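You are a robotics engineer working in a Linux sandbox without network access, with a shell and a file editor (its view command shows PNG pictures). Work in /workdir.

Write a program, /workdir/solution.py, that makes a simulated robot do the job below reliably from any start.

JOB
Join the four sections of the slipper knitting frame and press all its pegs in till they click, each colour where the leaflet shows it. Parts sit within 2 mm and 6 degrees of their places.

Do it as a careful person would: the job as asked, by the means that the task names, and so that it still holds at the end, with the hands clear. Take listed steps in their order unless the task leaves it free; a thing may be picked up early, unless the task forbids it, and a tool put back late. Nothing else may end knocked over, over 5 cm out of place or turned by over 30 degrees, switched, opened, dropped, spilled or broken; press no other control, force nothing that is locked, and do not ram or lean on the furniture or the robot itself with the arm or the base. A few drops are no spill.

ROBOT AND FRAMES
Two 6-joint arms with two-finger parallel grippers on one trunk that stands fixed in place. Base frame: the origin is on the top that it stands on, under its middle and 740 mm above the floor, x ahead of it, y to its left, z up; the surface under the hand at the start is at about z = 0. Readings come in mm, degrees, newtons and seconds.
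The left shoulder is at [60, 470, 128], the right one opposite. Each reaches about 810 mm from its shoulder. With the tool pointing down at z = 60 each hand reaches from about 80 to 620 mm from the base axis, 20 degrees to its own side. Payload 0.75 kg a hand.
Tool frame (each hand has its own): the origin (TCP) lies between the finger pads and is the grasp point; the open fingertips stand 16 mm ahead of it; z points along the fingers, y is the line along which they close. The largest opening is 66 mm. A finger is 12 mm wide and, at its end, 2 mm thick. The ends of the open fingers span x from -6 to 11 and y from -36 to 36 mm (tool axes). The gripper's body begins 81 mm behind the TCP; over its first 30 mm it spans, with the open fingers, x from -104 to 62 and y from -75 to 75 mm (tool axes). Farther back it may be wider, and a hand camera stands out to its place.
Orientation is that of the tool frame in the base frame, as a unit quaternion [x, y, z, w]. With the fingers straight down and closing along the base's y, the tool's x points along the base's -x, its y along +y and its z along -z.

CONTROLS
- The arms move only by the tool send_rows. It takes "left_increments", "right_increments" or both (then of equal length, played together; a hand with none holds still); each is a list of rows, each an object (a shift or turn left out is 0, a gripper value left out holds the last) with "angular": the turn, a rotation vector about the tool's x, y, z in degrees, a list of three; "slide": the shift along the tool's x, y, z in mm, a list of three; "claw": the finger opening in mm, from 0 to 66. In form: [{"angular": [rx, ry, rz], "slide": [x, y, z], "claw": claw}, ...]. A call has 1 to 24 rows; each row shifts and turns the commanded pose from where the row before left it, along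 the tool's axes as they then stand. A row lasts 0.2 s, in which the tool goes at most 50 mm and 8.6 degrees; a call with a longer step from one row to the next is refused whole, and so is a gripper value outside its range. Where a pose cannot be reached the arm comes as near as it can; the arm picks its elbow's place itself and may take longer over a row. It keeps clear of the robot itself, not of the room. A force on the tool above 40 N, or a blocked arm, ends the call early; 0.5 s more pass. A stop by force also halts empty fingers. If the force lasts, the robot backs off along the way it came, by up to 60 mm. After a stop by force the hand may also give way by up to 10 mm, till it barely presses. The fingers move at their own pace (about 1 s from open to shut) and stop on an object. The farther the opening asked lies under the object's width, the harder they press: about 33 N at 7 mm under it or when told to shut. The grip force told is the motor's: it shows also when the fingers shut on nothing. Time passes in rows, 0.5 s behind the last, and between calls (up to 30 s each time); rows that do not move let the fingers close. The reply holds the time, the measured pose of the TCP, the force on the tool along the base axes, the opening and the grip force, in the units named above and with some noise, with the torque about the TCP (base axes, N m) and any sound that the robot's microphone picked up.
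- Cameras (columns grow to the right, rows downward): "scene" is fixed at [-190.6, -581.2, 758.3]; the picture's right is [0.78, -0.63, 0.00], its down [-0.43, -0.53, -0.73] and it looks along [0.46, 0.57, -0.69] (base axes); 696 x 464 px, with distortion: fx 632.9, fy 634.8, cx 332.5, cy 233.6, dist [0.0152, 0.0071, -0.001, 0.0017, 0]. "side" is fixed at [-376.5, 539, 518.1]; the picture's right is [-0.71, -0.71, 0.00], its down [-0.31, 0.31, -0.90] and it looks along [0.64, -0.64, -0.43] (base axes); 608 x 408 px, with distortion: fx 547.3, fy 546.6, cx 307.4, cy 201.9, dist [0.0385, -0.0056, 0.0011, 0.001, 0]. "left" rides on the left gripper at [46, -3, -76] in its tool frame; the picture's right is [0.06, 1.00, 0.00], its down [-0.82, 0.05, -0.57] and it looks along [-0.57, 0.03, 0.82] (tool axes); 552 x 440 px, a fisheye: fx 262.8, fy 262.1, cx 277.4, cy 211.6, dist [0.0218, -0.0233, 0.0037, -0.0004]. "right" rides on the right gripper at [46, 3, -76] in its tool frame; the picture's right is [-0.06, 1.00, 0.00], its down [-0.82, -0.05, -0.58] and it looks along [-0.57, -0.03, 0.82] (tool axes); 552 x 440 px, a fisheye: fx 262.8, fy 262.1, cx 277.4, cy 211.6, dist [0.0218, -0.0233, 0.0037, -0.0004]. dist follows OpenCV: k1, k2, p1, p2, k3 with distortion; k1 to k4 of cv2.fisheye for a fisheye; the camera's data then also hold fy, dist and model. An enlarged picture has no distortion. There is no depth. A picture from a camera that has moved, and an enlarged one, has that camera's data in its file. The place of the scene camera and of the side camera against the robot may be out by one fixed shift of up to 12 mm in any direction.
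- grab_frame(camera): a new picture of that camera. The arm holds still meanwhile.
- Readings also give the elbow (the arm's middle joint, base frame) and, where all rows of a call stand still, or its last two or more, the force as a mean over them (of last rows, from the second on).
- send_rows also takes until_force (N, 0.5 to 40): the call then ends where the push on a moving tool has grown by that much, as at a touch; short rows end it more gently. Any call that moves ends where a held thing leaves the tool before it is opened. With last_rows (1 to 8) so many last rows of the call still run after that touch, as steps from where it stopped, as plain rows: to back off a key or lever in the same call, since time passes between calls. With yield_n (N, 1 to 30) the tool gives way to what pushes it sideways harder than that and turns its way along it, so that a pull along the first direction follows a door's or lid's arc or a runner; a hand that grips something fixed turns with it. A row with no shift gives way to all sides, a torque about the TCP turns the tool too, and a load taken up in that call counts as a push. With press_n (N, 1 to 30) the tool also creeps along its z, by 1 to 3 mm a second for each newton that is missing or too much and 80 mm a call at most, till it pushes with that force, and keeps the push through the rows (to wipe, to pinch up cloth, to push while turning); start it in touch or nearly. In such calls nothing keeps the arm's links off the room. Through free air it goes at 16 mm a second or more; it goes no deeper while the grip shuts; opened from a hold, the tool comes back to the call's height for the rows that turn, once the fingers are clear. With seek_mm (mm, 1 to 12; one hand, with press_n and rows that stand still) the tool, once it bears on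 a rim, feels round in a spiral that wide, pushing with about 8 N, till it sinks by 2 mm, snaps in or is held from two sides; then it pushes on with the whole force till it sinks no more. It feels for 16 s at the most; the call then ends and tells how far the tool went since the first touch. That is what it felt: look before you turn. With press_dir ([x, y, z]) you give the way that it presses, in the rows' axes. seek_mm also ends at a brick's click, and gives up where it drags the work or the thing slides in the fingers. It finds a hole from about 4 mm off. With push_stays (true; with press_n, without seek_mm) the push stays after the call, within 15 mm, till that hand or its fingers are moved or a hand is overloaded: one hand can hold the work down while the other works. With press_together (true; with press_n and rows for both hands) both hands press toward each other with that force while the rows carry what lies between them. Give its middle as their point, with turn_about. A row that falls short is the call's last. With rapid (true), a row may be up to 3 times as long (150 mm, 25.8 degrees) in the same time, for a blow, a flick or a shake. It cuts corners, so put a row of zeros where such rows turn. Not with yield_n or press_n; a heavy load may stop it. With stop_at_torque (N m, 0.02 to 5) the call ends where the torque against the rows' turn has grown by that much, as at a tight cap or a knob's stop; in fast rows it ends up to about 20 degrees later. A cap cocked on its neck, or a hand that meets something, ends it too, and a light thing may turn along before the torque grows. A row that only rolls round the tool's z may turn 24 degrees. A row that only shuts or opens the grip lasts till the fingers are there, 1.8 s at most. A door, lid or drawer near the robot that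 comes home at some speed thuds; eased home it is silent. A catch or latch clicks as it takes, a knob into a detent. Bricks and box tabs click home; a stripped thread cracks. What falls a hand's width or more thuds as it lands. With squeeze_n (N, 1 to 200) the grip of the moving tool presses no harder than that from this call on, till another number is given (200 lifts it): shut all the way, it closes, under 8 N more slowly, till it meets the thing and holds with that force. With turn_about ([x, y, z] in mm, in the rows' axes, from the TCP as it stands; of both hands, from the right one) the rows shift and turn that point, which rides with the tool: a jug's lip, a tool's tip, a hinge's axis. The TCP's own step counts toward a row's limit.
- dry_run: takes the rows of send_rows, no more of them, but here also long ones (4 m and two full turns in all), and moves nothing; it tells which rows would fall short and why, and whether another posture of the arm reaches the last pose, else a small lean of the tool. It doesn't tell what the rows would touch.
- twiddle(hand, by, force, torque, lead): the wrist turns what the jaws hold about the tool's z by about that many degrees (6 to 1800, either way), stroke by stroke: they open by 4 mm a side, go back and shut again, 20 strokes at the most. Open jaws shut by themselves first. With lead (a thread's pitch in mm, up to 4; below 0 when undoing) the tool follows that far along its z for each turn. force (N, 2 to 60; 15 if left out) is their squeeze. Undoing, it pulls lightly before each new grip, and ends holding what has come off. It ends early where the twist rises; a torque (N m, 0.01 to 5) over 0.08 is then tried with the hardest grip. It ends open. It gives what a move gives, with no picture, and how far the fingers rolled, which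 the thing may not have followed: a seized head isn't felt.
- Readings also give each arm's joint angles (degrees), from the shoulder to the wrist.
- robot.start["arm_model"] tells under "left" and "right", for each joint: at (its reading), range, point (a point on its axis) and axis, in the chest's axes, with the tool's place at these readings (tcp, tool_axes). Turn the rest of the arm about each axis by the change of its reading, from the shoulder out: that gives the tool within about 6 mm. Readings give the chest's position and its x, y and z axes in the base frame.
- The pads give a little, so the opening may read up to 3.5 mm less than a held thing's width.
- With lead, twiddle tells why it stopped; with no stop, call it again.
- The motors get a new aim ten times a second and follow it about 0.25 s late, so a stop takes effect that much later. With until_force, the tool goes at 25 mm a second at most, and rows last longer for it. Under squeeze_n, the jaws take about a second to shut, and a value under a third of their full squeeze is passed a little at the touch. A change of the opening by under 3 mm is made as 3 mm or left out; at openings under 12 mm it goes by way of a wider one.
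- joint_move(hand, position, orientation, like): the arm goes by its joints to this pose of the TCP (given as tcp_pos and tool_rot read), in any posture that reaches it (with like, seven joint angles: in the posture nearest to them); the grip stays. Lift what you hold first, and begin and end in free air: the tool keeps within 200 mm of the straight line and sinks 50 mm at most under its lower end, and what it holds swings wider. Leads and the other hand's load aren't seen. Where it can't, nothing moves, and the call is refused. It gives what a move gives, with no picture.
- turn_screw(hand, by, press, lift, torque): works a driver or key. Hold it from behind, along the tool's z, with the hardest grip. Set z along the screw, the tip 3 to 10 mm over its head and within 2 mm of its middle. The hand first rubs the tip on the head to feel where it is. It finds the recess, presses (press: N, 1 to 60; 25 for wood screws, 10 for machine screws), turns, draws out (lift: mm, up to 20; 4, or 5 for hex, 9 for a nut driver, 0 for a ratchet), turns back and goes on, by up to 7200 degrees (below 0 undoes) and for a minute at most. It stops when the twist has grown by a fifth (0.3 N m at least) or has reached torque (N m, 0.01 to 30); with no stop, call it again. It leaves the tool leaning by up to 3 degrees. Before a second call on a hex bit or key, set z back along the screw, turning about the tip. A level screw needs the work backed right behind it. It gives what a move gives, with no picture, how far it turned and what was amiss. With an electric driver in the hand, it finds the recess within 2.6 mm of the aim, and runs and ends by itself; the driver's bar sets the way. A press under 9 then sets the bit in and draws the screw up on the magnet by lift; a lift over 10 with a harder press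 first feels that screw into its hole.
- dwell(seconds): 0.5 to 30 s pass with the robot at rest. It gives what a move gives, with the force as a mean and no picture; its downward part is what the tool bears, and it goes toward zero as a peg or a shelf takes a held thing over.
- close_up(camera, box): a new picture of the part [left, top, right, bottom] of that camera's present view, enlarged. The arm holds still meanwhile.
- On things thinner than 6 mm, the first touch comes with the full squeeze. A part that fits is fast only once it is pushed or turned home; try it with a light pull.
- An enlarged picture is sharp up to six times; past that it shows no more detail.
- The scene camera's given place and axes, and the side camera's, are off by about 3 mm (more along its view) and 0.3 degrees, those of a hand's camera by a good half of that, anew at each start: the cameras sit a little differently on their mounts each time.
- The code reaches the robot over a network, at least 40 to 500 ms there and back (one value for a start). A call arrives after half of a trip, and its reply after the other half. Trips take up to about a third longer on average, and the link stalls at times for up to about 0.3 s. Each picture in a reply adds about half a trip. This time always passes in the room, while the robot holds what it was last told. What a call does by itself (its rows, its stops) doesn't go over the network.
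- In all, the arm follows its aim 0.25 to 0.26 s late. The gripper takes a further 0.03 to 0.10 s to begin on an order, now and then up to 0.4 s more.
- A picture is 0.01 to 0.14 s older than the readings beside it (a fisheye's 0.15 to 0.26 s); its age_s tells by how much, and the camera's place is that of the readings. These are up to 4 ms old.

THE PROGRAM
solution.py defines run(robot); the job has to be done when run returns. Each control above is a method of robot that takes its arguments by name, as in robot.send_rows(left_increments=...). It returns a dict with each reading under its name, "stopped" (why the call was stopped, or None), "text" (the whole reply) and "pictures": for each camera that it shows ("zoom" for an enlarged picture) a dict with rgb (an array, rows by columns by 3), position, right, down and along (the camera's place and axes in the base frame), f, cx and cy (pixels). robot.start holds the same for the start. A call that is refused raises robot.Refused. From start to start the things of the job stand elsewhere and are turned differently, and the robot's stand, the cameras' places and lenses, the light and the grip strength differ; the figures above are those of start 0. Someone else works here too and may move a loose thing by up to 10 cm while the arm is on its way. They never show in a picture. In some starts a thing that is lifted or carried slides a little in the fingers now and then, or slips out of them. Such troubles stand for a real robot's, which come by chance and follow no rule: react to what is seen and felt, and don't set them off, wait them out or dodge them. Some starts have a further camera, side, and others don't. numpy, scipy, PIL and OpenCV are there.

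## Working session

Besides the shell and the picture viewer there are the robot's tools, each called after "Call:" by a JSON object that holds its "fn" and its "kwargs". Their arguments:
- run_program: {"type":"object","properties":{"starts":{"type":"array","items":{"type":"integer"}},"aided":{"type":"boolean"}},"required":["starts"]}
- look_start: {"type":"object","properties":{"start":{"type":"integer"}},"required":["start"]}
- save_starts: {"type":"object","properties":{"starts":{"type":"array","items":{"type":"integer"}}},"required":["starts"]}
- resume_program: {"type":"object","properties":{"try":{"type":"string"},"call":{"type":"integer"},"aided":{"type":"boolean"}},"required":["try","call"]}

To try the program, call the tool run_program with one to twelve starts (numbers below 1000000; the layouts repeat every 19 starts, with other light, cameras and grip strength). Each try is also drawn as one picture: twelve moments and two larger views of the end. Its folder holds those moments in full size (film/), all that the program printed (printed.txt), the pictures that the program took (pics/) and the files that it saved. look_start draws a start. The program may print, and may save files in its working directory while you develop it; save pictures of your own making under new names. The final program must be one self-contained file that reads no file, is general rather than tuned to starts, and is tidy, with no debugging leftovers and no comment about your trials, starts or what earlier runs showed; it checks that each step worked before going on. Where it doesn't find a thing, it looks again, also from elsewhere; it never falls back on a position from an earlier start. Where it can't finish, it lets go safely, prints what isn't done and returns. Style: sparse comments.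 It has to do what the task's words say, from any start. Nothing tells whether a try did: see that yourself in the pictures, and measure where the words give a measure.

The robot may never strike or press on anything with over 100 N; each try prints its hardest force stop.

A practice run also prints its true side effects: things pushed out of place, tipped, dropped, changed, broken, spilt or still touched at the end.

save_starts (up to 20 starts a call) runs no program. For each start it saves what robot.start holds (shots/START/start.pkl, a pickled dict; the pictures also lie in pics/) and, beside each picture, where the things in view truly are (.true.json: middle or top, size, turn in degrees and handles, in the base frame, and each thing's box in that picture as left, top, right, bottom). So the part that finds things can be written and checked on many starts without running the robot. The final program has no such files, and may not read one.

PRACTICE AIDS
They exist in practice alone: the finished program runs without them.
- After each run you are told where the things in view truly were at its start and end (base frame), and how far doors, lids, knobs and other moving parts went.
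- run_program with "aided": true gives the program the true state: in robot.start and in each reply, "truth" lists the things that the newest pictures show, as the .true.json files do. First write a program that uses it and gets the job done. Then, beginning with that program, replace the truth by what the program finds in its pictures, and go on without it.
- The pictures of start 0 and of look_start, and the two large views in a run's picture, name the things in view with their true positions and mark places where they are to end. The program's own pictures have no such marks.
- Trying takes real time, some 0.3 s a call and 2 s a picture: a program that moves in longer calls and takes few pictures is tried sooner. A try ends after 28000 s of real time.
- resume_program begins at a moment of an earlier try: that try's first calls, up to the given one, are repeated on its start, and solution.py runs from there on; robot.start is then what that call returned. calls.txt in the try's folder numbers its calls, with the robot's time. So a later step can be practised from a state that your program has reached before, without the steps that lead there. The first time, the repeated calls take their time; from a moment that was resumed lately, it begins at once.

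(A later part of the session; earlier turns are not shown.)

```bash
cd /workdir && cat src/e_see.py src/f_job.py
```

```text
# ---------------------------------------------------------------- finding parts

BARE = Relief()
PEG_SPREAD = (1.5, 5, 5, 0.2, 0.08, 0.01)
SECTION_SPREAD = (5, 5, 2, 0.08, 0.08, 0.2)


def flat_pose(shape, xy, degrees):
    """The shape lying level with its middle over xy, at z = 0."""
    R = turn(2, degrees * DEG) @ (turn(1, np.pi / 2) if isinstance(shape, Peg) else np.eye(3))
    return pose(R, np.r_[xy, 0] - R @ shape.middle)


def upright_peg(M):
    """The same lying peg with its x axis pointing down as far as it can."""
    y = unit(np.cross(UP, M[:3, 2]))
    return pose(np.c_[np.cross(y, M[:3, 2]), y, M[:3, 2]], M[:3, 3])


def resting_poses(shape, xy, degrees, ground):
    """The ways in which the shape can lie there: level, or tipped over an edge."""
    M = flat_pose(shape, xy, degrees)
    to_world = planar(*xy, 0, degrees)
    points = apply(inv(to_world) @ M, shape.solid)
    support = ground.under(apply(to_world, points), -2)
    needed = support - points[:, 2]
    if np.ptp(support) == 0:
        return [shift(z=needed.max()) @ M]
    pitch, roll = (0.7, 0) if isinstance(shape, Peg) else (0.4, 0.4)
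    found = []
    for dx, dy in [(0, 0), (6, 0), (-6, 0), (0, 6), (0, -6)]:
        z, a, b = linprog([1, dx, dy], -np.c_[np.ones(len(points)), points[:, :2]], -needed,
                          bounds=[(None, None), (-pitch, pitch), (-roll, roll)]).x
        if all(abs(a - a0) + abs(b - b0) > 0.05 for a0, b0, _ in found):
            tipped = pose(rotation(np.arctan([b, -a, 0])), z * UP)
            found.append((a, b, to_world @ tipped @ inv(to_world) @ M))
    return [M for _, _, M in found]


def colour_masks(rgb):
    r, g, b = np.moveaxis(rgb.astype(np.float32) + 3, -1, 0)
    return {'teal': (g > 1.2 * r + 4) & (g > 0.87 * b),
            'purple': (r > 1.1 * g + 2) & (b > 1.2 * g + 2),
            'orange': (r > 1.75 * b) & (g < 0.76 * r),
            'yellow': (r > 1.6 * b) & (g > 0.76 * r) & (g < 1.15 * r),
            'white': (np.minimum(np.minimum(r, g), b) > 0.68 * np.maximum(np.maximum(r, g), b))}


def colour_of(kind):
    return {'lugged': 'teal', 'plain': 'teal', 'straight': 'purple'}.get(kind, kind)


def colour_share(picture, kind, M):
    """How much of the part's visible surface at M has the right colour."""
    shape = SHAPES[kind]
    if isinstance(shape, Peg):
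        x, y, z = grid((-2, 0, 2), (-2, 0, 2), np.arange(STEM + 1, shape.length - 2, 2))
        points = np.c_[x, y, z]
    else:
        points = at_height(shape.rim - 2 * shape.normals, THICK)
    points = apply(M, points)
    uv = picture.project(points)[picture.sees(points)]
    if len(uv) < 5:
        return 0.0
    return colour_masks(picture.sample(picture.smooth, uv[None]))[colour_of(kind)].mean()


def end_kind(picture, M):
    """Which end section lies at M, by the colour where a lug would be; None if that is hidden."""
    x, y = grid(np.arange(55, 68, 2), (-5.5, 5.5))
    points = apply(M, np.c_[x, y, 0 * x + THICK - 1])
    seen = picture.sees(points)
    if seen.mean() < 0.6:
        return None
    teal = colour_masks(picture.sample(picture.smooth, picture.project(points)[None, seen]))['teal']
    return 'lugged' if teal.mean() > 0.7 else 'plain'


class TopView:
    """A picture laid flat on the plane at one height, with x along its columns."""

    def __init__(self, picture, centre, half, z, step):
        self.picture, self.z, self.step = picture, z, step
        self.low = np.array(centre[:2]) - half
        y, x = np.meshgrid(*[np.arange(0, 2 * half, step)] * 2, indexing='ij')
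        self.uv = picture.project(np.stack([x + self.low[0], y + self.low[1], 0 * x + z], -1))
        self.seen = picture.shows(self.uv, 2 * THICK)

    def match(self, layers, templates, count, least, apart):
        """The best separate places of the turned templates, as (score, xy, degrees)."""
        angles = list(templates)
        scores = np.array([sum(cv2.filter2D(layer, -1, kernel, borderType=cv2.BORDER_CONSTANT)
                               for layer, kernel in zip(layers, templates[a])) for a in angles])
        best, found = scores.max(0), []
        while len(found) < count and best.max() > least:
            v, u = np.unravel_index(best.argmax(), best.shape)
            found.append((best[v, u], self.low + self.step * np.array([u, v]),
                          angles[scores[:, v, u].argmax()]))
            cv2.circle(best, (int(u), int(v)), int(apart / self.step), 0, -1)
        return found

    def share(self, mask, xy):
        u, v = np.clip((xy - self.low) / self.step, 0, len(mask) - 1).astype(int).T
        return mask[v, u].mean()

    def places(self, xy, rise, ground):
        """Where on the line of sight through a point of this plane a middle may be, rise above the ground."""
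        eye, low, high = self.picture.camera[:3, 3], ground.under(xy, -8), ground.under(xy, 12)
        levels = np.linspace(low, high, 3) if high - low > RACK_HEIGHT + 1 else [ground.under(xy)]
        return [eye[:2] + (xy - eye[:2]) * (eye[2] - z - rise) / (eye[2] - self.z) for z in levels]


@lru_cache(None)
def edge_templates(kind, step):
    shape, templates = SHAPES[kind], {}
    size = int(30 / step)
    for degrees in range(0, 360, 6):
        M = flat_pose(shape, (0, 0), degrees)
        points, tangents, weights = shape.contour(apply(inv(M), 300 * UP))
        cells = np.round(apply(M, points)[:, :2] / step).astype(int) + size
        tangents = tangents @ M[:3, :3].T
        doubled = -(tangents[:, 0] + 1j * tangents[:, 1]) ** 2 * weights * (np.abs(tangents[:, 2]) < 0.6)
        kernel = np.zeros((2 * size + 1,) * 2, complex)
        np.add.at(kernel, (cells[:, 1], cells[:, 0]), doubled / np.abs(doubled).sum())
        templates[degrees] = kernel.real.astype(np.float32), kernel.imag.astype(np.float32)
    return templates


@lru_cache(None)
def area_templates(kind, step):
    shape, templates = SHAPES[kind], {}
    y, x = np.meshgrid(*[np.arange(-int(62 / step), int(62 / step) + 1) * step] * 2, indexing='ij')
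    for degrees in range(0, 180 if kind == 'straight' else 360, 5):
        M = inv(flat_pose(shape, (0, 0), degrees))
        inside = shape.covers(apply(M, np.stack([x, y, 0 * x], -1))[..., :2]).astype(np.float32)
        around = cv2.dilate(inside, np.ones((2 * int(5 / step) + 1,) * 2)) - inside
        templates[degrees] = [(inside - 0.6 * around) / inside.sum()]
    return templates


def peg_candidates(picture, centre, half, ground):
    view = TopView(picture, centre, half, MAT_TOP + PEG_RADIUS - 1, 0.6)
    image = picture.sample(picture.channels, view.uv)
    slope = cv2.Sobel(image, -1, 1, 0, scale=1 / 8) + 1j * cv2.Sobel(image, -1, 0, 1, scale=1 / 8)
    doubled = (slope ** 2).sum(2) / (4 * image[..., 0] + 16)
    nearby = cv2.GaussianBlur(np.abs(doubled), (0, 0), 2.0)
    doubled *= view.seen / (nearby + np.abs(doubled) + 6 * np.median(np.abs(doubled)[view.seen]))
    layers = [cv2.GaussianBlur(part.astype(np.float32), (0, 0), 0.7) for part in (doubled.real, doubled.imag)]
    found = [('white', *hit) for hit in view.match(layers, edge_templates('white', 0.6), 22, 0.17, 8)]
    masks = colour_masks(picture.sample(picture.smooth, view.uv))
    yellow = cv2.dilate(cv2.erode(np.uint8(masks['yellow'] & view.seen), np.ones((6, 6))), np.ones((40, 40)))
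    if yellow.any():
        found += [('yellow', *hit) for hit in
                  view.match([layer * yellow for layer in layers], edge_templates('yellow', 0.6), 3, 0.15, 5)]
    for kind, score, xy, degrees in found:
        axis = np.array([np.cos(degrees * DEG), np.sin(degrees * DEG)])
        spine = xy + np.arange(-7, 13)[:, None] * axis
        if kind == 'white' and view.share(masks['orange'], spine) > 0.4:
            kind = 'orange'
        if view.share(masks[kind], spine) > 0.4:
            yield kind, [M for place in view.places(xy, PEG_RADIUS, ground) for flip in (0, 1) for M in
                         resting_poses(SHAPES[kind], place - 5 * flip * axis, degrees + 180 * flip, ground)]


def section_candidates(picture, centre, half, ground):
    view = TopView(picture, centre, half + 20, MAT_TOP + THICK / 2, 1.5)
    masks = colour_masks(picture.sample(picture.smooth, view.uv))
    for kind in ('lugged', 'plain', 'straight'):
        layer = (masks[colour_of(kind)] & view.seen).astype(np.float32)
        if layer.sum() > 200:
            for score, xy, degrees in view.match([layer], area_templates(kind, 1.5), 3, 0.45, 14):
                yield kind, [picture.snap(SHAPES[kind], M, np.r_[place, THICK])
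                             for place in view.places(xy, THICK / 2, ground)
                             for M in resting_poses(SHAPES[kind], place, degrees, ground)]


def narrowing(picture, point, play):
    """Edge search ranges in pixels, from play mm at this point down to the finest."""
    distance = np.linalg.norm(point - picture.camera[:3, 3])
    return np.round(np.geomspace(max(play * picture.focal[0] / distance, 4), 2, 7))


def fit_part(picture, kind, guesses, play=3.0):
    """The part near the best of these poses; play is how far they may be off, in mm."""
    shape = SHAPES[kind]
    spread = PEG_SPREAD if isinstance(shape, Peg) else SECTION_SPREAD
    reaches = narrowing(picture, apply(guesses[0], shape.middle), play)
    best = None
    for guess in guesses:
        M, share, _ = picture.fit(shape, guess, spread, reaches)
        if best is None or share > best.share:
            best = Part(kind, M, share)
        if share > 0.93:
            break
    if best.is_peg and best.pose[2, 2] < 0.7:
        best.pose = upright_peg(best.pose)
    return best


def fit_held(picture, kind, guess, play):
    """A part in the fingers. Of a peg seen end on, the creases on its head tell best how it leans."""
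    shape = SHAPES[kind]
    if not isinstance(shape, Peg):
        return fit_part(picture, kind, [guess], play)
    end_on = unit(picture.camera[:3, 3] - guess[:3, 3]) @ guess[:3, 2] > 0.7
    M = guess
    for low, play in [(shape.length - 6, 1.5 * play), (-1, 0.4)] if end_on else [(-1, play)]:
        M, share, _ = picture.fit(Stretch(shape, low, creases=True), M, (5, 5, 5, 0.2, 0.2, 0.01),
                                  narrowing(picture, M[:3, 3], play))
    return Part(kind, upright_peg(M) if M[2, 2] < 0.7 else M, share)


def follow_part(picture, kind, M, play=3.0):
    """Refits a part that should still be at about M."""
    part = fit_part(picture, kind, [M], play)
    if part.share < 0.8:
        moves = [picture.snap(part.shape, M, apply(M, part.shape.middle))]
        moves += [shift(x, y) @ M for x, y in arc(play, 0, 300, 6)]
        part = max(part, fit_part(picture, kind, moves, play), key=lambda p: p.share)
    part.share *= colour_share(picture, kind, part.pose) > 0.5
    mark(picture, kind, part.pose, part.share)
    return part


def seen_share(picture, part):
    return picture.sees(part.solid()).mean()


def clash(a, b):
    """Whether two parts take up the same room."""
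    if np.linalg.norm(a.middle - b.middle) > 80:
        return False
    if a.is_peg and not b.is_peg:
        a, b = b, a
    if b.is_peg:
        core = np.linspace(3, b.shape.length - 3, 12)[:, None] * UP
    else:
        core = at_height(b.shape.rim - 2.5 * b.shape.normals, THICK / 2)
    x, y, z = apply(inv(a.pose) @ b.pose, core).T
    if a.is_peg:
        return (np.hypot(x, y) < a.shape.radius(z) + 1.5).mean() > 0.2
    return (a.shape.covers(np.c_[x, y]) & (z > 0) & (z < THICK)).mean() > 0.25


def fit_end(picture, part):
    """An end section as the kind that it really is, or None if the picture doesn't tell."""
    lugged, plain = (fit_part(picture, kind, [part.pose], 1.5) for kind in ('lugged', 'plain'))
    kind = end_kind(picture, lugged.pose)
    return kind and (lugged if kind == 'lugged' and lugged.share > plain.share - 0.07 else plain)


def plausible(picture, part):
    on_paper = part.kind == 'white' and part.middle[0] > LEAFLET
    return (part.share > (0.8 if on_paper else 0.68) and colour_share(picture, part.kind, part.pose) > 0.6
            and seen_share(picture, part) > 0.65 and part.gap() > -5)


def detect(picture, centre, half, known=()):
    """The parts, other than the known ones, that the picture shows whole within half of the centre."""
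    found, ground = [], Relief([p for p in known if not (p.is_peg and p.fitted)]) if known else BARE
    picture = picture.behind(known)
    for kind, guesses in [*section_candidates(picture, centre, half, ground),
                          *peg_candidates(picture, centre, half, ground)]:
        guesses = [M for M in guesses if seen_share(picture, Part(kind, M)) > 0.6
                   and not any(clash(Part(kind, M), part) for part in known)]
        if not guesses:
            continue
        part = fit_part(picture, kind, guesses, 2.0)
        if colour_of(kind) == 'teal' and part.share > 0.5:
            part = fit_end(picture, part)
        if part and plausible(picture, part):
            found.append(part)
    kept = []
    for part in sorted(found, key=lambda p: -p.share):
        if not any(clash(part, other) for other in kept):
            kept.append(part)
            mark(picture, part.kind, part.pose, part.share)
    return kept


# ---------------------------------------------------------------- looking about and travelling

TILE = 95.0


def square(point, half):
    return at_height(box(half, half), 0) + point


def around(points, margin):
    return np.vstack([points + margin * k * e for e in np.eye(3) for k in (1, -1)])


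class Workbench:
    """The two arms and what is known of the parts."""

    def __init__(self, robot):
        self.robot, self.parts, self.load, self.bumped, self.searches = robot, [], None, None, 0
        views = [Picture(robot.start['pictures'][name]) for name in ('scene', 'side')
                 if name in robot.start['pictures']]
        base = inv(max((locate_mat(view) for view in views), key=lambda found: found[1])[0])
        self.arms = [Arm(robot, side, base) for side in ('left', 'right')]
        self.posts = [(base[:2, 3], 70, 100), (base[:2, 3], 45, 1000)]
        self.posts += [(arm.shoulder[:2], 105, 75) for arm in self.arms]

    def relief(self, without=(), blocks=()):
        reach = max([LEAFLET] + [part.solid()[:, 0].max() + 8 for part in without])
        return Relief([p for p in self.parts if p not in without], self.posts, reach, blocks)

    def loose(self, kind=None):
        return [p for p in self.parts if not p.fitted and kind in (None, p.kind)]

    def missing(self, kind):
        return KIT[kind] - sum(p.kind == kind for p in self.parts)

    def other(self, arm):
        return self.arms[arm is self.arms[0]]

    def carries(self, arm):
        return self.load is not None and self.load.grasp.arm is arm

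    def travel(self, arm, goal, claw=None, rest=2):
        """Goes to a pose through free air, with or without a part in the hand."""
        relief, start = self.relief(), arm.pose()
        body = np.vstack([GRIPPER_BODY, finger_points(max(arm.reading('opening'), claw or 0))])
        if self.carries(arm):
            body, claw = np.vstack([body, apply(self.load.held, self.load.shape.solid[::3])]), None

        def room(poses):
            poses = np.array(poses)
            return np.minimum(relief.room(apply_all(poses, body), 12), 20 + 5 * arm.margin(poses))

        def route(lift, aside):
            height = max(start[2, 3], goal[2, 3]) + lift
            A, B = (shift(z=height - M[2, 3]) @ M if lift else M for M in (start, goal))
            across = arm.path(A, B)
            bow = aside * np.sin(np.pi * np.arange(1, len(across) + 1) / len(across))
            across = [shift(x=b) @ M for b, M in zip(bow, across)]
            return across, (arm.path(start, A) + across + arm.path(B, goal) if lift else across)

        near = np.linalg.norm(offset(start, goal) * [1, 1, 1, 100, 100, 100]) < 50
        needed = min(14, room([start, goal]).min() - 2) if near else 14
        best = None
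        for lift, aside in [(0, 0), (1, 0), (15, 0), (30, 0), (50, 0), (20, -50), (20, 50), (80, 0),
                            (80, -90), (80, 90), (140, 0), (140, -90), (140, 90)]:
            across, poses = route(lift, aside)
            free = room(across).min()
            if best is None or free > best[0] + 3:
                best = free, poses
            if free >= needed:
                best = free, poses
                break
        else:
            log('   tight route', best[0], needed)
        arm.follow(best[1], rest=rest, claw=claw)

    def park(self, arm):
        place = arm.shoulder * [1, 1, 0] + [210, 0, 230]
        if np.linalg.norm(arm.pose()[:3, 3] - place) > 40:
            self.travel(arm, pose(pointing(0), place), rest=0)

    def viewpoint(self, arm, point, distance, like=None):
        """A free tool pose that sees the point from above, or at about the yaw and tilt in like."""
        yaw, tilt, lean = grid(np.arange(-180, 180, 15), np.arange(-45, 46, 7.5), np.arange(-30, 31, 10))
        R = pointing(yaw, tilt, lean)
        sight = R @ SIGHT
        poses = pose(R, point - distance * sight - R @ arm.mount[:3, 3])
        margin = arm.margin(poses)
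        cost = np.arccos(-sight[:, 2]) / DEG + 0.5 * np.maximum(0, 15 - margin)
        if like is None:
            cost += 0.04 * np.abs(arm.joints_for(poses) - arm.joints()).max(1) / DEG
        else:
            cost = 0.2 * cost + 0.5 * np.abs(wrap(yaw - like[0])) + np.abs(tilt - like[1])
        relief = self.relief()
        for k in np.argsort(cost):
            if margin[k] > 3 and relief.hand_room(poses[k], 66) > 20:
                return poses[k]
        return None

    def go_and_see(self, arm, point, distance, like=None):
        M = self.viewpoint(arm, point, distance, like)
        if M is not None:
            self.park(self.other(arm))
            self.travel(arm, M, claw=66)
        return M is not None

    def tiles(self, arm):
        spots = [np.array([x, y, MAT_TOP]) for y in np.arange(-375, 376, 150) for x in (-105, 20, 145)]
        mine = [s for s in spots if np.linalg.norm(s - arm.shoulder)
                <= np.linalg.norm(s - self.other(arm).shoulder)]
        return sorted(mine, key=lambda s: (-np.linalg.norm(s[1] - arm.shoulder[1]),
                                           s[0] * (-1) ** round(s[1] / 150 - 0.5)))

    def survey(self, arm):
        """Calibrates the arm against the mat while it photographs its side of the table."""
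        side = np.sign(arm.shoulder[1])
        wholes, pictures = [], []
        for y, yaw, tilt, distance in [(150, 0, 7, 320), (210, 50, 30, 300), (120, -60, 25, 280),
                                       (170, -90, -35, 260), (150, 90, -35, 260), (100, 90, 45, 240),
                                       (230, -130, 7, 220), (230, 130, 7, 220)]:
            if self.go_and_see(arm, np.array([0, side * y, MAT_TOP]), distance, (side * (yaw - 45), tilt)):
                wholes.append(arm.picture())
                arm.calibrate(wholes[-1:])
        for spot in self.tiles(arm):
            if self.go_and_see(arm, spot, 290):
                wholes.append(arm.picture())
                arm.calibrate(wholes[-1:])
                pictures.append((arm.picture(square(spot, TILE)), spot))
        arm.calibrate(wholes, afresh=True)
        log('calibrated', arm.side, arm.errors / np.r_[1, 1, 1, [DEG] * 15, 1, 1, 1, [DEG] * 3], arm.misfit)
        for picture, spot in pictures:
            arm.place(picture)
            self.note(picture, spot)

    def note(self, picture, centre, half=TILE + 15):
        """Brings the list of loose parts up to date with a picture."""
        fixed = [part for part in self.parts if part.fitted]
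        found, picture = detect(picture, centre, half, fixed), picture.behind(fixed)
        for old in self.loose():
            if (seen_share(picture, old) > 0.9 and not any(clash(new, old) for new in found)
                    and follow_part(picture, old.kind, old.pose).share < 0.5):
                log('   gone', old.kind, old.middle)
                self.parts.remove(old)
        newcomers = [new for new in found if not any(clash(new, old) for old in self.parts)]
        for new in found:
            rivals = [old for old in self.parts if clash(new, old)]
            if all(new.share > old.share - 0.1 and not old.fitted for old in rivals):
                new.failures = max([0] + [old.failures for old in rivals])
                self.parts = [p for p in self.parts if p not in rivals] + [new]

        def belief(part):
            moved = any(new.kind == part.kind and np.linalg.norm(new.middle - part.middle) < 115
                        for new in newcomers)
            return part.share + (0.25 if part in found else -0.12 * moved)

        for part in sorted(self.loose(), key=belief):
            if self.missing(part.kind) < 0:
                log('   extra', part.kind, part.middle, part.share)
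                self.parts.remove(part)

    def look(self, point, distance=270, like=None):
        point = np.r_[point[:2], MAT_TOP]
        for arm in sorted(self.arms, key=lambda arm: np.linalg.norm(point - arm.shoulder)
                          + 0.3 * np.linalg.norm(point - arm.pose()[:3, 3])):
            if self.go_and_see(arm, point, distance, like):
                self.note(arm.picture(square(point, TILE)), point)
                return

    def seek(self, kind, point):
        """Looks for a part that has gone from this point, there and then all round it."""
        log('seek', kind, point)
        known = len(self.loose(kind))
        self.look(point)
        for spot in point[:2] + np.array(arc(110, 0, 300, 6)):
            if (self.missing(kind) > 0 and len(self.loose(kind)) <= known
                    and -260 < spot[0] < 220 and abs(spot[1]) < 480):
                self.look(spot)

    def search_until(self, found):
        """Goes over the whole table again, from other angles each time."""
        n = self.searches = self.searches + (not found())
        for arm in self.arms:
            for spot in self.tiles(arm):
                if found():
                    return
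                self.look(spot + [30 * (-1) ** n, 60 * (n % 3 - 1), 0], 250,
                          (heading(spot - arm.shoulder) + 70 * (n % 3 - 1), 7 - 15 * (n % 2)))
```

```bash
cd /workdir && cat src/g_hand.py; cat dev/hooks.py; cat solution.py
```

```text
# ---------------------------------------------------------------- picking up and putting down

HOVER = 45.0
FINGERTIP = np.array([3.5, 0, TIP])


class Grasp:
    """The tool's pose in a part's frame, the part's width there, and how far to open for it."""

    def __init__(self, arm, part, local, width, goal):
        self.arm, self.part, self.local, self.width, self.goal = arm, part, local, width, goal
        self.opening, self.aside, self.cost, self.origin = width, 0, 0.0, part.middle

    def tool(self):
        return self.part.pose @ self.local @ shift(y=self.aside)

    def choose_opening(self, relief):
        """Opens less, or keeps to one side, where the fingers have little room; gives the cost."""
        best = np.inf
        for spare, aside, cost in [(14, 0, 0), (9, 0, 1.5), (9, -2, 4), (9, 2, 4), (5, 0, 5),
                                   (6, -2.5, 9), (6, 2.5, 9)]:
            if cost < best:
                cost += crowding(relief, self.part.pose @ self.local @ shift(y=aside), self.width + spare)
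                if cost < best:
                    best, self.opening, self.aside = cost, self.width + spare, aside
        return best


def tips_below(R, contact):
    """How far the fingertips reach below a point of the tool."""
    return -((finger_outline(9, [1], [0]) * [1, 0, 1] - contact) @ R.T)[:, 2].min()


def peg_hold(along, yaw, tilt, lean=0.0):
    """The tool at a lying peg's axis, with its tips just off the surface."""
    R = pointing(yaw, tilt, lean)
    contact, depth = np.array([3.8 - tilt / 10, 0, 11]), 5.0 - abs(tilt) / 40
    level = pose(R, [along, 0, 0] - R @ contact + (tips_below(R, contact) - depth) * UP)
    return pose(turn(1, -np.pi / 2), [0, 0, 0]) @ level


def holds(part):
    """The ways to hold a part from above, as (tool pose in its frame, width, cost)."""
    tilts = [(0, 0), (-15, 2), (15, 2), (-30, 5), (30, 5)]
    if part.is_peg:
        n = part.shape.length
        places = [(26.5, 12.2, 0), (22, 12.2, 1), (31, 12.2, 1)] if n > 40 else [(20.5, 12.2, 0)]
        places += [(13, 12.2, 7), (n - 4, 12.2, 7), (5, 7.2, 9)]
        for yaw, (tilt, tilt_cost) in product((0, 180), tilts):
            for (along, width, cost), (lean, lean_cost) in product(places, [(0, 0), (-14, 3), (14, 3)]):
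                yield peg_hold(along, yaw, tilt, lean), width, cost + tilt_cost + lean_cost
            for aside in (0, -2.5, 2.5):
                yield shift(y=aside) @ peg_hold(n / 2, yaw + 90, tilt), n, 14 + tilt_cost + abs(aside)
        return
    if part.kind == 'straight':
        places = [(x, 0, 0, 22.3, abs(x) / 8) for x in (0, -9, 9)]
    else:
        angles = (0, -25, 25, -45, 45) if part.kind == 'plain' else (-33, 33, -48, 48)
        places = [(RING * np.cos(a * DEG), RING * np.sin(a * DEG), a + 90, 23.5, abs(a) / 15) for a in angles]
        places += [(56, 0, 0, 18, 4)] if part.kind == 'lugged' else []
    for x, y, direction, width, cost in places:
        for yaw in (0, 180):
            for tilt, tilt_cost in tilts:
                R, contact = pointing(direction + yaw, tilt), np.array([3.8, 0, 9.0])
                height = tips_below(R, contact) + 3.5
                yield pose(R, [x, y, height] - R @ contact), width, cost + 2 * tilt_cost


def crowding(relief, M, opening):
    """A cost for fingers that come down on or close to something."""
    points = apply(M, finger_points(opening))
    floor = BARE.under(points).clip(0, MAT_TOP)
    height = np.maximum(points[:, 2], floor)
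    return 8 * max(0, (floor - points[:, 2]).max() - 1.5) + sum(
        cost * np.clip((relief.under(points, margin) - height).max() / 3, 0, 1)
        for margin, cost in [(0, 25), (1, 8), (3, 4)])


def reach_costs(arm, relief, poses):
    """Costs for tool poses near the joints' limits or near something; infinite beyond them."""
    margin = np.min([arm.margin(M) for M in (poses, poses @ shift(z=-HOVER), shift(z=35) @ poses)], 0)
    room = np.zeros(len(poses))
    room[margin > 1] = relief.room(apply_all(poses[margin > 1], GRIPPER_BODY), 5)
    return np.where(room > 2, 0.3 * np.maximum(0, 12 - margin) + 0.4 * np.maximum(0, 14 - room), np.inf)


class Handler(Workbench):
    def best_grasp(self, arm, part, ways, goals=None, goal_costs=lambda tools: 0):
        """The cheapest of these ways to take the part such that it can be put at one of the goals."""
        relief, best = self.relief(without=[part]), None
        ways = list(ways)
        costs = np.array([way[2] for way in ways], float)
        costs += np.random.default_rng(part.failures).uniform(0, 4 * part.failures, len(ways))
        costs += reach_costs(arm, relief, part.pose @ np.array([way[0] for way in ways]))
        for k in np.argsort(costs):
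            (local, width, _), cost, goal = ways[k], costs[k], None
            if cost >= (best.cost if best else np.inf):
                break
            if goals is not None:
                extra = goal_costs(goals @ local) + reach_costs(arm, relief, goals @ local)
                cost, goal = cost + extra.min(), goals[extra.argmin()]
            if cost < (best.cost if best else np.inf):
                grasp = Grasp(arm, part, local, width, goal)
                grasp.cost = cost + grasp.choose_opening(relief)
                best = grasp if best is None or grasp.cost < best.cost else best
        return best

    def refit(self, arm, part):
        """Looks closely at a loose part from where the hand is; finds it anew if it has gone."""
        others = [other for other in self.parts if other is not part]
        picture = arm.picture(around(part.solid(), 12 if part.is_peg else 24)).behind(others)
        found = [follow_part(picture, part.kind, part.pose)]
        if colour_of(part.kind) == 'teal' and end_kind(picture, found[0].pose) not in (None, part.kind):
            found[0].share = 0
        if found[0].share < 0.75 or found[0].gap() < -4:
            picture = arm.picture(around(part.solid(), 35))
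            for known in ([p for p in others if p.fitted], others):
                found += [new for new in detect(picture, part.middle, 60, known)
                          if new.kind == part.kind and not any(clash(new, other) for other in others)]
                if found[1:]:
                    break
        log('  refit', part.kind, [(round(f.share, 2), round(f.gap(), 1), f.middle - part.middle) for f in found])
        found = [new for new in found if new.share > 0.55 and new.gap() > -4]
        if not found:
            self.parts.remove(part)
            self.seek(part.kind, part.middle)
            raise Setback(f'the {part.kind} part was not where it had been')
        part.pose = max(found, key=lambda new: new.share - np.linalg.norm(new.middle - part.middle) / 300).pose

    def check_load(self, arm, picture=None):
        """Measures how the part sits in the fingers."""
        part = self.load
        if arm.reading('opening') < 3:
            raise Setback(f'the {part.kind} part is not in the fingers')
        picture = picture or arm.picture(around(apply(arm.pose() @ part.held, part.shape.solid), 6))
        guess, pads = picture.tool @ part.held, picture.tool @ shift(3.8, 0, 10)
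        slid = [pads @ pose(turn(1, a * DEG), [x, 0, z]) @ inv(pads) @ guess
                for a, x, z in product((0, -12, 12, -25, 25, -38, 38), (0, -5, 5), (0, 5))]

        def worth(fit):
            return fit.share - min(0.08, 0.5 * np.linalg.norm(fit.pose[:3, 2] - guess[:3, 2]))

        found = max((fit_held(picture, part.kind, guess, play) for play in (0.8, 3)), key=worth)
        for guesses in ([shift(x, y) @ guess for x, y in arc(3, 0, 300, 6)], slid):
            if found.share < min(0.78, part.share - 0.05):
                found = max([found] + [fit_held(picture, part.kind, M, 3) for M in guesses], key=worth)
        mark(picture, part.kind, found.pose, found.share)
        log('  in hand', part.kind, round(found.share, 2), offset(inv(part.held), inv(found.pose) @ picture.tool) / [1, 1, 1, DEG, DEG, DEG])
        if found.share < (0.47 if part.is_peg else 0.55):
            raise Setback(f'the {part.kind} part sits badly in the fingers')
        part.pose, part.held, part.share = found.pose, inv(picture.tool) @ found.pose, found.share

    def lower(self, arm, M, step):
        arm.move(M, step)
        if arm.pose()[2, 3] > M[2, 3] + 4.5 and arm.reading('contact_force')[2] > 9:
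            self.bumped = M[:3, 3]
            raise Setback('something is in the way')

    def take(self, grasp):
        arm, part = grasp.arm, grasp.part
        log('take', part.kind, part.middle, arm.side, 'cost', round(grasp.cost, 1), grasp.opening, grasp.aside)
        part.failures += 1
        self.park(self.other(arm))
        planned = grasp.tool()
        self.travel(arm, planned @ shift(z=-HOVER), claw=min(66, grasp.width + 22))
        self.refit(arm, part)
        if np.linalg.norm(offset(planned, grasp.tool()) * [1, 1, 1, 40, 40, 40]) > 12:
            raise Setback(f'the {part.kind} part has shifted')
        grasp.choose_opening(self.relief(without=[part]))
        M = grasp.tool()
        above = shift(z=13 if part.is_peg else 18) @ M
        arm.move(above, claw=grasp.opening)
        arm.settle(above, 1.3, 3)
        self.lower(arm, M, 5)
        arm.settle(M, 1.3, 2)
        if arm.pose()[2, 3] > M[2, 3] + 1.3:
            arm.sink(FINGERTIP, min(3, arm.pose()[2, 3] - M[2, 3]))
        log('  at grasp', arm.pose()[:3, 3] - M[:3, 3], arm.reading('contact_force'))
        if arm.pose()[2, 3] > M[2, 3] + 4:
            raise Setback('the fingers came down on something')
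        arm.set_claw(0)
        part.grasp, part.held, part.share = grasp, inv(arm.pose()) @ part.pose, 1.0
        part.held[1, 3] = inv(grasp.local)[1, 3]
        self.parts.remove(part)
        self.load = part
        arm.move(shift(z=30) @ arm.pose(), step=10, rest=1)
        log('  opening', arm.reading('opening'), arm.reading('gripper_force'))
        self.check_load(arm)

    def let_go(self, back, spare=7):
        """Opens the fingers a little and draws them out along this shift."""
        part, arm, self.load = self.load, self.load.grasp.arm, None
        part.pose = arm.pose() @ part.held
        self.parts.append(part)
        arm.set_claw(part.grasp.width + spare)
        arm.move(shift(*back) @ arm.pose(), step=8, rest=0)

    def laying_pose(self, goal):
        """The tool pose that lays the held part at the goal, or as nearly so as the hand can."""
        part, arm = self.load, self.load.grasp.arm
        M = goal @ inv(part.held)
        if arm.margin(M) < 0 or self.relief().room(apply(M, GRIPPER_BODY), 3) < 0:
            M = goal @ part.grasp.local
        lowest = apply(M, np.vstack([apply(part.held, part.shape.solid), finger_points(9)]))[:, 2].min()
        return shift(z=MAT_TOP - lowest) @ M

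    def put(self, goal, look=True):
        part, arm = self.load, self.load.grasp.arm
        self.travel(arm, shift(z=30) @ self.laying_pose(goal))
        if look:
            self.check_load(arm)
        M = self.laying_pose(goal)
        self.lower(arm, shift(z=7) @ M, 12)
        self.lower(arm, shift(z=-0.5) @ M, 3)
        log('  down', arm.pose()[:3, 3] - M[:3, 3], arm.reading('contact_force'))
        self.let_go(22 * UP)
        part.pose = shift(*(apply(goal, part.shape.middle) - part.middle) * UP) @ part.pose
        arm.move(M @ shift(z=-HOVER), claw=min(66, part.grasp.width + 22))
        self.refit(arm, part)
import pickle as _pickle, os as _os
np.set_printoptions(precision=2, suppress=True, linewidth=200)
DEV = {'calls': 0, 't': 0, 'kept': [], 'on': False, 'notes': []}
def log(*a):
    print(f"[{DEV['calls']} {DEV['t']:.0f}]", *a, flush=True, file=DEV.get('out'))
class Abort(Exception): pass
def setback(trouble):
    log('SETBACK', str(trouble)[:150]); DEV['setbacks'] = DEV.get('setbacks', 0) + 1
    if DEV['setbacks'] > DEV.get('most', 6) or DEV['t'] > DEV.get('until', 3000): raise Abort('too many setbacks')
def keep(arm, picture):
    picture.call = DEV['calls']
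    DEV['kept'].append(dict(call=DEV['calls'], side=arm.side, joints=picture.joints, tool=picture.tool, camera=picture.camera,
        opening=arm.reading('opening'), data={k: v for k, v in picture.data.items() if k != 'rgb'}, marks=[]))
    picture.marks = DEV['kept'][-1]['marks']
def mark(picture, kind, M, share=0):
    if hasattr(picture, 'marks'): picture.marks.append((kind, inv(picture.camera) @ M, share))
def checkpoint(job, name=''):
    if not DEV['on']: return
    holders = [job] + list(job.arms); robot = job.robot
    for h in holders: h.robot = None
    _pickle.dump((job, DEV['calls'], robot.start), open(f"ck_{DEV['calls']:04d}.pkl", 'wb'))
    for h in holders: h.robot = robot
    log('== checkpoint', name)
class Proxy:
    def __init__(s, robot, start=None):
        s._r = robot; s.start = start or robot.start; s.Refused = robot.Refused; s.calls = []
    def __getattr__(s, n):
        f = getattr(s._r, n)
        def g(**kw):
            r = f(**kw); DEV['calls'] += 1; DEV['t'] = r.get('t', DEV['t'])
            s.calls.append((DEV['calls'], n, kw, {k: v for k, v in r.items() if k != 'pictures'})); return r
        return g
def dev_run(robot, body, ck=None, call=None):
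    import traceback, time
    DEV['on'] = True; DEV['out'] = open('log.txt', 'w'); job = None; start = None; t0 = time.time()
    if ck:
        job, DEV['calls'], start = _pickle.load(open(ck, 'rb'))
    if call: DEV['calls'] = call
    p = Proxy(robot, start)
    if job:
        for h in [job] + list(job.arms): h.robot = p
        if 'left_tcp_pos' in robot.start:
            for a in job.arms: a.reply = robot.start
    try: body(p, job)
    except Abort as e: print('ABORT', e)
    except Exception: print(traceback.format_exc())
    finally:
        _pickle.dump(dict(kept=DEV['kept'], calls=p.calls, notes=DEV['notes']), open('dev.pkl', 'wb')); print('real', round(time.time() - t0), 'calls', DEV['calls'], 't', DEV['t'])
import sys; sys.path.insert(0,'/workdir/dev')
from ex import *
def body(robot,job):
    DEV['most']=10; DEV['until']=3500
    job=job or Builder(robot)
    job.build(); job.attempt(job.stand_clear); print(job.undone()); log('DONE', job.undone())
def run(robot): dev_run(robot,body)
```

```bash
cd /workdir && sed -n 1,290p src/h_build.py
```

```text
# ---------------------------------------------------------------- the frame

# The leaflet's order: each section's seat against the lugged end, then (section, hole) and colour.
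SEATS = [('lugged', np.eye(4)), ('straight', planar(-28.45, RING, 0, 0)),
         ('straight', planar(-28.45, -RING, 0, 0)), ('plain', planar(-56.9, 0, 0, 180))]
END_COLOURS = ['orange', 'white', 'white', 'orange']
PEG_STEPS = [{(0, n): colour for n, colour in enumerate(END_COLOURS)},
             {(k, n): 'white' for k in (1, 2) for n in (0, 1)},
             {(3, n): colour for n, colour in enumerate(END_COLOURS)},
             {(0, 4): 'yellow'}]
PEGS = {hole: colour for step in PEG_STEPS for hole, colour in step.items()}
STANDS_PROUD, SEEMS_HOME = 8.0, 4.5
FRAME_MIDDLE, FRAME_HALF = np.array([-16.5, 0, THICK]), np.array([87.5, 47])


def footprint(site, margin):
    return apply(site, at_height(box(*FRAME_HALF + margin), 0) + FRAME_MIDDLE)[:, :2]


def in_footprint(site, points, margin):
    return (np.abs((apply(inv(site), points) - FRAME_MIDDLE)[:, :2]) < FRAME_HALF + margin).all(1).any()


def levelled(M):
    return planar(*M[:3, 3], heading(M[:, 0]))


def fitting_holds(part):
    """Holds from which the part can go into the frame. A lying peg is taken at 45 degrees, so that
    a quarter turn of the hand stands it up."""
    if not part.is_peg:
        return list(holds(part))
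    along = 26.8 if part.shape.length > 40 else 22.5
    return [(peg_hold(along, 180, -45, lean), 12.2, abs(lean) / 4) for lean in (0, -10, 10)]


class Site(Handler):
    """Chooses and clears a place for the frame, and brings parts to the arm that builds it."""

    def __init__(self, robot):
        super().__init__(robot)
        self.main = self.site = None

    def choose_site(self):
        racks = np.vstack([at_height(along_polygon(box(a, b), 10)[0] + (x, y), 0) for x, y, a, b, _ in RACKS])
        solids = [part.solid() for part in self.loose() if part.kind != 'lugged']
        centre_line = (self.arms[0].shoulder[1] + self.arms[1].shoulder[1]) / 2
        options = []
        for arm, x, y in product(self.arms, (-58, -42, -26, -10), range(-225, 226, 10)):
            site = planar(x, y, MAT_TOP, 90 * np.sign(arm.shoulder[1])) @ shift(x=-FRAME_MIDDLE[0])
            reach = np.linalg.norm(footprint(site, -10) - arm.shoulder[:2], axis=1)
            if not in_footprint(site, racks, 12):
                cost = 6 * sum(in_footprint(site, solid, 18) for solid in solids)
                cost += 0.5 * max(0, reach.max() - 440) + 0.5 * max(0, 215 - reach.min())
                cost += 0.15 * max(0, 200 - abs(y - centre_line)) + 0.1 * abs(x + 42)
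                options.append((cost, arm, site))
        cost, self.main, self.site = min(options, key=lambda option: option[0])
        log('site', self.main.side, self.site[:2, 3], heading(self.site[:, 0]), 'cost', cost)

    def free_spots(self, part, arm, near):
        """Poses on the mat where an arm could lay the part for the main arm, and their costs."""
        x, y, yaw = grid(np.arange(-96, 97, 12), np.arange(-300, 301, 12), np.arange(0, 360, 30))
        level = flat_pose(part.shape, (0, 0), 0)
        level = shift(z=-apply(level, part.shape.solid)[:, 2].min()) @ level
        spots = pose(turn(2, yaw * DEG), np.c_[x, y, 0 * x + MAT_TOP]) @ level
        spots = spots[np.hypot(x - arm.shoulder[0], y - arm.shoulder[1]) < 590]
        blocks = [footprint(self.site, 18)] + ([] if self.bumped is None else [box(45, 45) + self.bumped[:2]])
        relief = self.relief([part], [(corners, 60) for corners in blocks])
        points = apply_all(spots, part.shape.solid[::11])
        free = ((relief.under(points, 10) <= MAT_TOP) & (np.abs(points[..., :2]) < MAT_HALF - 5).all(-1)).all(1)
        spots, points = spots[free], points[free]
        costs = 4 * (relief.under(points, 20) > MAT_TOP).any(1)
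        costs = costs + 0.012 * np.linalg.norm(spots[:, :2, 3] - near[:2], axis=1)
        costs += np.min([reach_costs(self.main, relief, spots @ way[0])
                         for way in sorted(fitting_holds(part), key=lambda way: way[2])[:2 - part.is_peg]], 0)
        for user, easy in [(arm, 530), (self.main, 560)]:
            costs += np.maximum(0, np.linalg.norm((points.mean(1) - user.shoulder)[:, :2], axis=1) - easy) / 12
        best = np.argsort(costs)[:150]
        return spots[best], costs[best]

    def moving_grasp(self, parts):
        """The easiest grasp, by either arm, that takes one of these parts to a free spot."""
        first = [self.best_grasp(arm, part, holds(part)) for part in parts for arm in self.arms]
        best = None
        for grasp in sorted(filter(None, first), key=lambda grasp: grasp.cost)[:3]:
            arm, part = grasp.arm, grasp.part
            if best is None or grasp.cost + 4 < best.cost:
                spots, costs = self.free_spots(part, arm, part.middle)
                grasp = len(spots) and self.best_grasp(arm, part, holds(part), spots, lambda tools: costs)
                best = min(filter(None, [best, grasp]), key=lambda grasp: grasp.cost, default=None)
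        return best

    def shift_one(self, grasp):
        if grasp is None:
            raise Setback('there is no way to take the part')
        self.take(grasp)
        self.put(grasp.goal)
        grasp.part.failures = 0

    def clear_site(self, margin, but=None):
        for _ in range(12):
            parts = [p for p in self.loose() if p.kind != but and in_footprint(self.site, p.solid(), margin)]
            if not parts:
                return
            self.shift_one(self.moving_grasp(parts))

    def fetch(self, kind, *goals):
        """Ends with a part of this kind in the main hand, held so that it can be fitted."""
        for attempt in range(4):
            self.search_until(lambda: self.loose(kind))
            if not self.loose(kind):
                raise Setback(f'no {kind} part is to be seen')
            direct = [self.best_grasp(self.main, part, fitting_holds(part), *goals) for part in self.loose(kind)]
            direct = min(filter(None, direct), default=None, key=lambda grasp: grasp.cost
                         + np.linalg.norm(grasp.origin - apply(self.site, FRAME_MIDDLE)) / 100)
            moving = None if direct and direct.cost < 10 + 5 * attempt else self.moving_grasp(self.loose(kind))
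            if direct and (moving is None or direct.cost < moving.cost + 2):
                self.take(direct)
                return direct.goal
            self.shift_one(moving)
        raise Setback(f'no {kind} part could be brought within reach')

    def free_hands(self):
        """Lifts the hands, and lays down what they hold or looks for it if it has fallen."""
        part, fell_at = self.load, None
        if part:
            part.grasp.arm.set_claw(0)
            if part.grasp.arm.reading('opening') < 3:
                self.load, fell_at = None, part.grasp.arm.pose()[:3, 3]
        for arm in self.arms:
            if arm.pose()[2, 3] < 90:
                arm.follow([shift(z=z) @ arm.pose() for z in (0, 3, 6, 10, 15, 24, 35)])
        if self.load:
            arm = part.grasp.arm
            spots, costs = self.free_spots(part, arm, part.grasp.origin)
            costs = costs.clip(0, 50) + reach_costs(arm, self.relief(), spots @ part.grasp.local)
            self.put(spots[costs.argmin()], look=False)
        elif part:
            self.seek(part.kind, fell_at)
        if self.bumped is not None:
            self.look(self.bumped)
            self.bumped = None


class Builder(Site):
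    def __init__(self, robot):
        super().__init__(robot)
        self.sections, self.pegs = [], {}

    # ------------------------------------------------------------ seeing the frame

    def home(self, hole):
        """The pose of a peg that is fully in this hole."""
        section = self.sections[hole[0]]
        return section.pose @ shift(*section.shape.holes[hole[1]], THICK - STEM)

    def with_pegs(self, sections, only_home=False):
        return sections + [peg for hole, peg in self.pegs.items()
                           if self.sections[hole[0]] in sections and peg.clicked >= only_home]

    def move_frame(self, sections, by):
        for part in self.with_pegs(sections):
            part.pose = by @ part.pose
        self.site = planar(*self.sections[0].pose[:2, 3], MAT_TOP, heading(self.sections[0].pose[:, 0]))

    def see_frame(self, picture, each=(), guesses=()):
        """Fits the frame as a whole, then some sections on their own; says whether it was found."""
        picture = picture.behind([self.load] if self.load else [])
        M, frame = self.sections[0].pose, self.with_pegs(self.sections)
        whole = Joined(self.with_pegs(self.sections, True), frame, M)

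        def fit(guess, play):
            found, share, _ = picture.fit(whole, levelled(guess), (5, 5, 2, 0.005, 0.005, 0.05),
                                          narrowing(picture, M[:3, 3], play))
            return share - 0.15 * (end_kind(picture, found) == 'plain'), share, found

        best = max([fit(M, 1.5)] + [fit(guess, 3.5) for guess in [M, *guesses]], key=by_score)
        pivot = apply((each or self.sections)[-1].pose, (each or self.sections)[-1].shape.middle)
        for x, y in [(0, 0)] + arc(12, 0, 300, 6):
            if best[0] < (0.65 if x else 0.8):
                best = max(best, fit(picture.snap(whole, shift(x, y) @ M, pivot, 7, 6), 2), key=by_score)
        _, share, found = best
        log('  frame', round(share, 2), offset(M, found) / [1, 1, 1, DEG, DEG, DEG])
        if share < 0.5:
            return False
        self.move_frame(self.sections, found @ inv(M))
        for section in each:
            M, section.share, _ = picture.fit(
                Joined(self.with_pegs([section], True), frame, section.pose), section.pose,
                (0.5, 0.5, 0.05, 0.001, 0.001, 0.015), narrowing(picture, M[:3, 3], 1.5))
            log('    ', section.kind, round(section.share, 2), offset(section.pose, M) / [1, 1, 1, DEG, DEG, DEG])
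            if section.share > 0.6:
                self.move_frame([section], M @ inv(section.pose))
        for section in self.sections:
            mark(picture, section.kind, section.pose, share)
        return True

    def overlook(self, like=None):
        """A picture of the whole frame from above; finds the frame again if it has been moved."""
        for distance, half in [(185, 90), (330, 170), (185, 90)]:
            middle = apply(self.sections[0].pose, FRAME_MIDDLE)
            self.go_and_see(self.main, middle, distance, like)
            picture = self.main.picture(square(middle, half))
            guesses = [poses[0] @ planar(0, 0, 0, flip) @ inv(section.pose) @ self.sections[0].pose
                       for kind, poses in (section_candidates(picture, middle, half, BARE) if half > 100 else ())
                       for section in self.sections if section.kind == kind
                       for flip in ((0, 180) if kind == 'straight' else (0,))]
            if self.see_frame(picture, self.sections, guesses) and half < 100:
                return picture
        raise Setback('the frame is not to be seen')

    def see_peg(self, picture, hole):
        """How far the peg in this hole stands above its seat, or None if it is not seen there."""
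        peg, home, eye = self.pegs[hole], self.home(hole), picture.camera[:3, 3]
        picture = picture.behind([other for other in self.pegs.values()
                                  if np.linalg.norm(other.middle - eye) < np.linalg.norm(peg.middle - eye) - 3])
        leans = [(0, 0)] + arc(4 * DEG, 0, 300, 6) + arc(9 * DEG, 0, 315, 8)
        guesses = [home, shift(z=4) @ home] + [home @ pose(rotation([a, b, 0]), STANDS_PROUD * UP)
                                               for a, b in leans]
        M, share, _ = max((picture.fit(Stretch(peg.shape), guess, (0.4, 0.4, 3, 0.03, 0.03, 0.01),
                                       narrowing(picture, home[:3, 3], 1.5)) for guess in guesses),
                          key=lambda fit: fit[1])
        mark(picture, peg.kind, M, share)
        log('  peg', hole, round(share, 2), offset(home, M) / [1, 1, 1, DEG, DEG, DEG])
        if share < 0.55 or colour_share(picture, peg.kind, M) < 0.4:
            return None
        peg.pose = M
        return M[2, 3] - home[2, 3]

    # ------------------------------------------------------------ putting a held part in

    def measure(self, target, near):
        """Looks at the held part and the frame in one picture."""
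        arm, part = self.main, self.load
        solid = apply(arm.pose() @ part.held, part.shape.solid)
        picture = arm.picture(np.vstack([around(solid, 5), square(target, 42)]))
        self.check_load(arm, picture)
        if not self.see_frame(picture, near):
            raise Setback('the frame is not where it had been')

    def hover(self, goal, key, gap):
        """Holds the part so that the shoulder would lower its key point on to the goal's."""
        arm, part = self.main, self.load
        velocity = arm.rates(apply(part.held, key))[0][:, 1]
        M = shift(*velocity * gap / velocity[2]) @ goal @ inv(part.held)
        if arm.margin(M) < -1 or self.relief().room(apply(M, GRIPPER_BODY), 2) < gap + 2:
            raise Setback(f'the {part.kind} part is held too far askew')
        arm.move(M, step=10)
        arm.settle(M, 2.0, 2)

    def line_up(self, goal, key, within):
        arm, part = self.main, self.load
        point, target = apply(part.held, key), apply(goal, key)
        for k in range(10):
            miss = target - arm.landing(point, target[2])
            error = offset(arm.pose() @ part.held, goal)[3:] / DEG
            gap = apply(arm.pose(), point)[2] - target[2]
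            log('  miss', miss[:2], error, round(gap, 1))
            if np.linalg.norm(miss) > 4 or np.hypot(*error[:2]) > 2.5 or not 1.2 < gap < 8:
                self.hover(goal, key, 4)
            elif np.linalg.norm(miss) + 0.5 * abs(error[2]) * (not part.is_peg) > within + 0.03 * k:
                arm.trim(point, miss, None if part.is_peg else error[2] * DEG)
            else:
                break

    def ease_in(self, goal, key, near):
        """Pushes lightly on a part that seems to be starting in; says whether it is in."""
        arm, part = self.main, self.load
        pushes, enough = ((8, 5), 4) if part.is_peg else ((3, 3, 3), 2.2)
        tips = key + np.outer([-1, 1], [0, RING * (part.kind == 'plain'), 0])
        for newtons in (0, *pushes):
            if newtons:
                arm.lean_on(apply(part.held, key), newtons)
            self.measure(apply(goal(), key), near)
            errors = apply(goal(), tips) - apply(part.pose, tips)
            aside, depth = np.linalg.norm(errors[:, :2], axis=1).max(), errors[:, 2].min()
            log('  entered?', newtons, -errors.mean(0), round(depth, 1), offset(goal(), part.pose)[3:] / DEG, arm.reading('contact_force'))
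            if depth > enough or (depth < 0.6 and (aside > 1.2 or np.ptp(errors[:, 2]) > 2)):
                break
        return depth > 1.6 and (part.is_peg or aside < 3)

    def enter(self, seat, key, height, depth, near, within):
        """Starts the held part into the frame, whose top it touches at this height above its seat."""
        arm, part = self.main, self.load

        def goal():
            return shift(z=height) @ seat()
```

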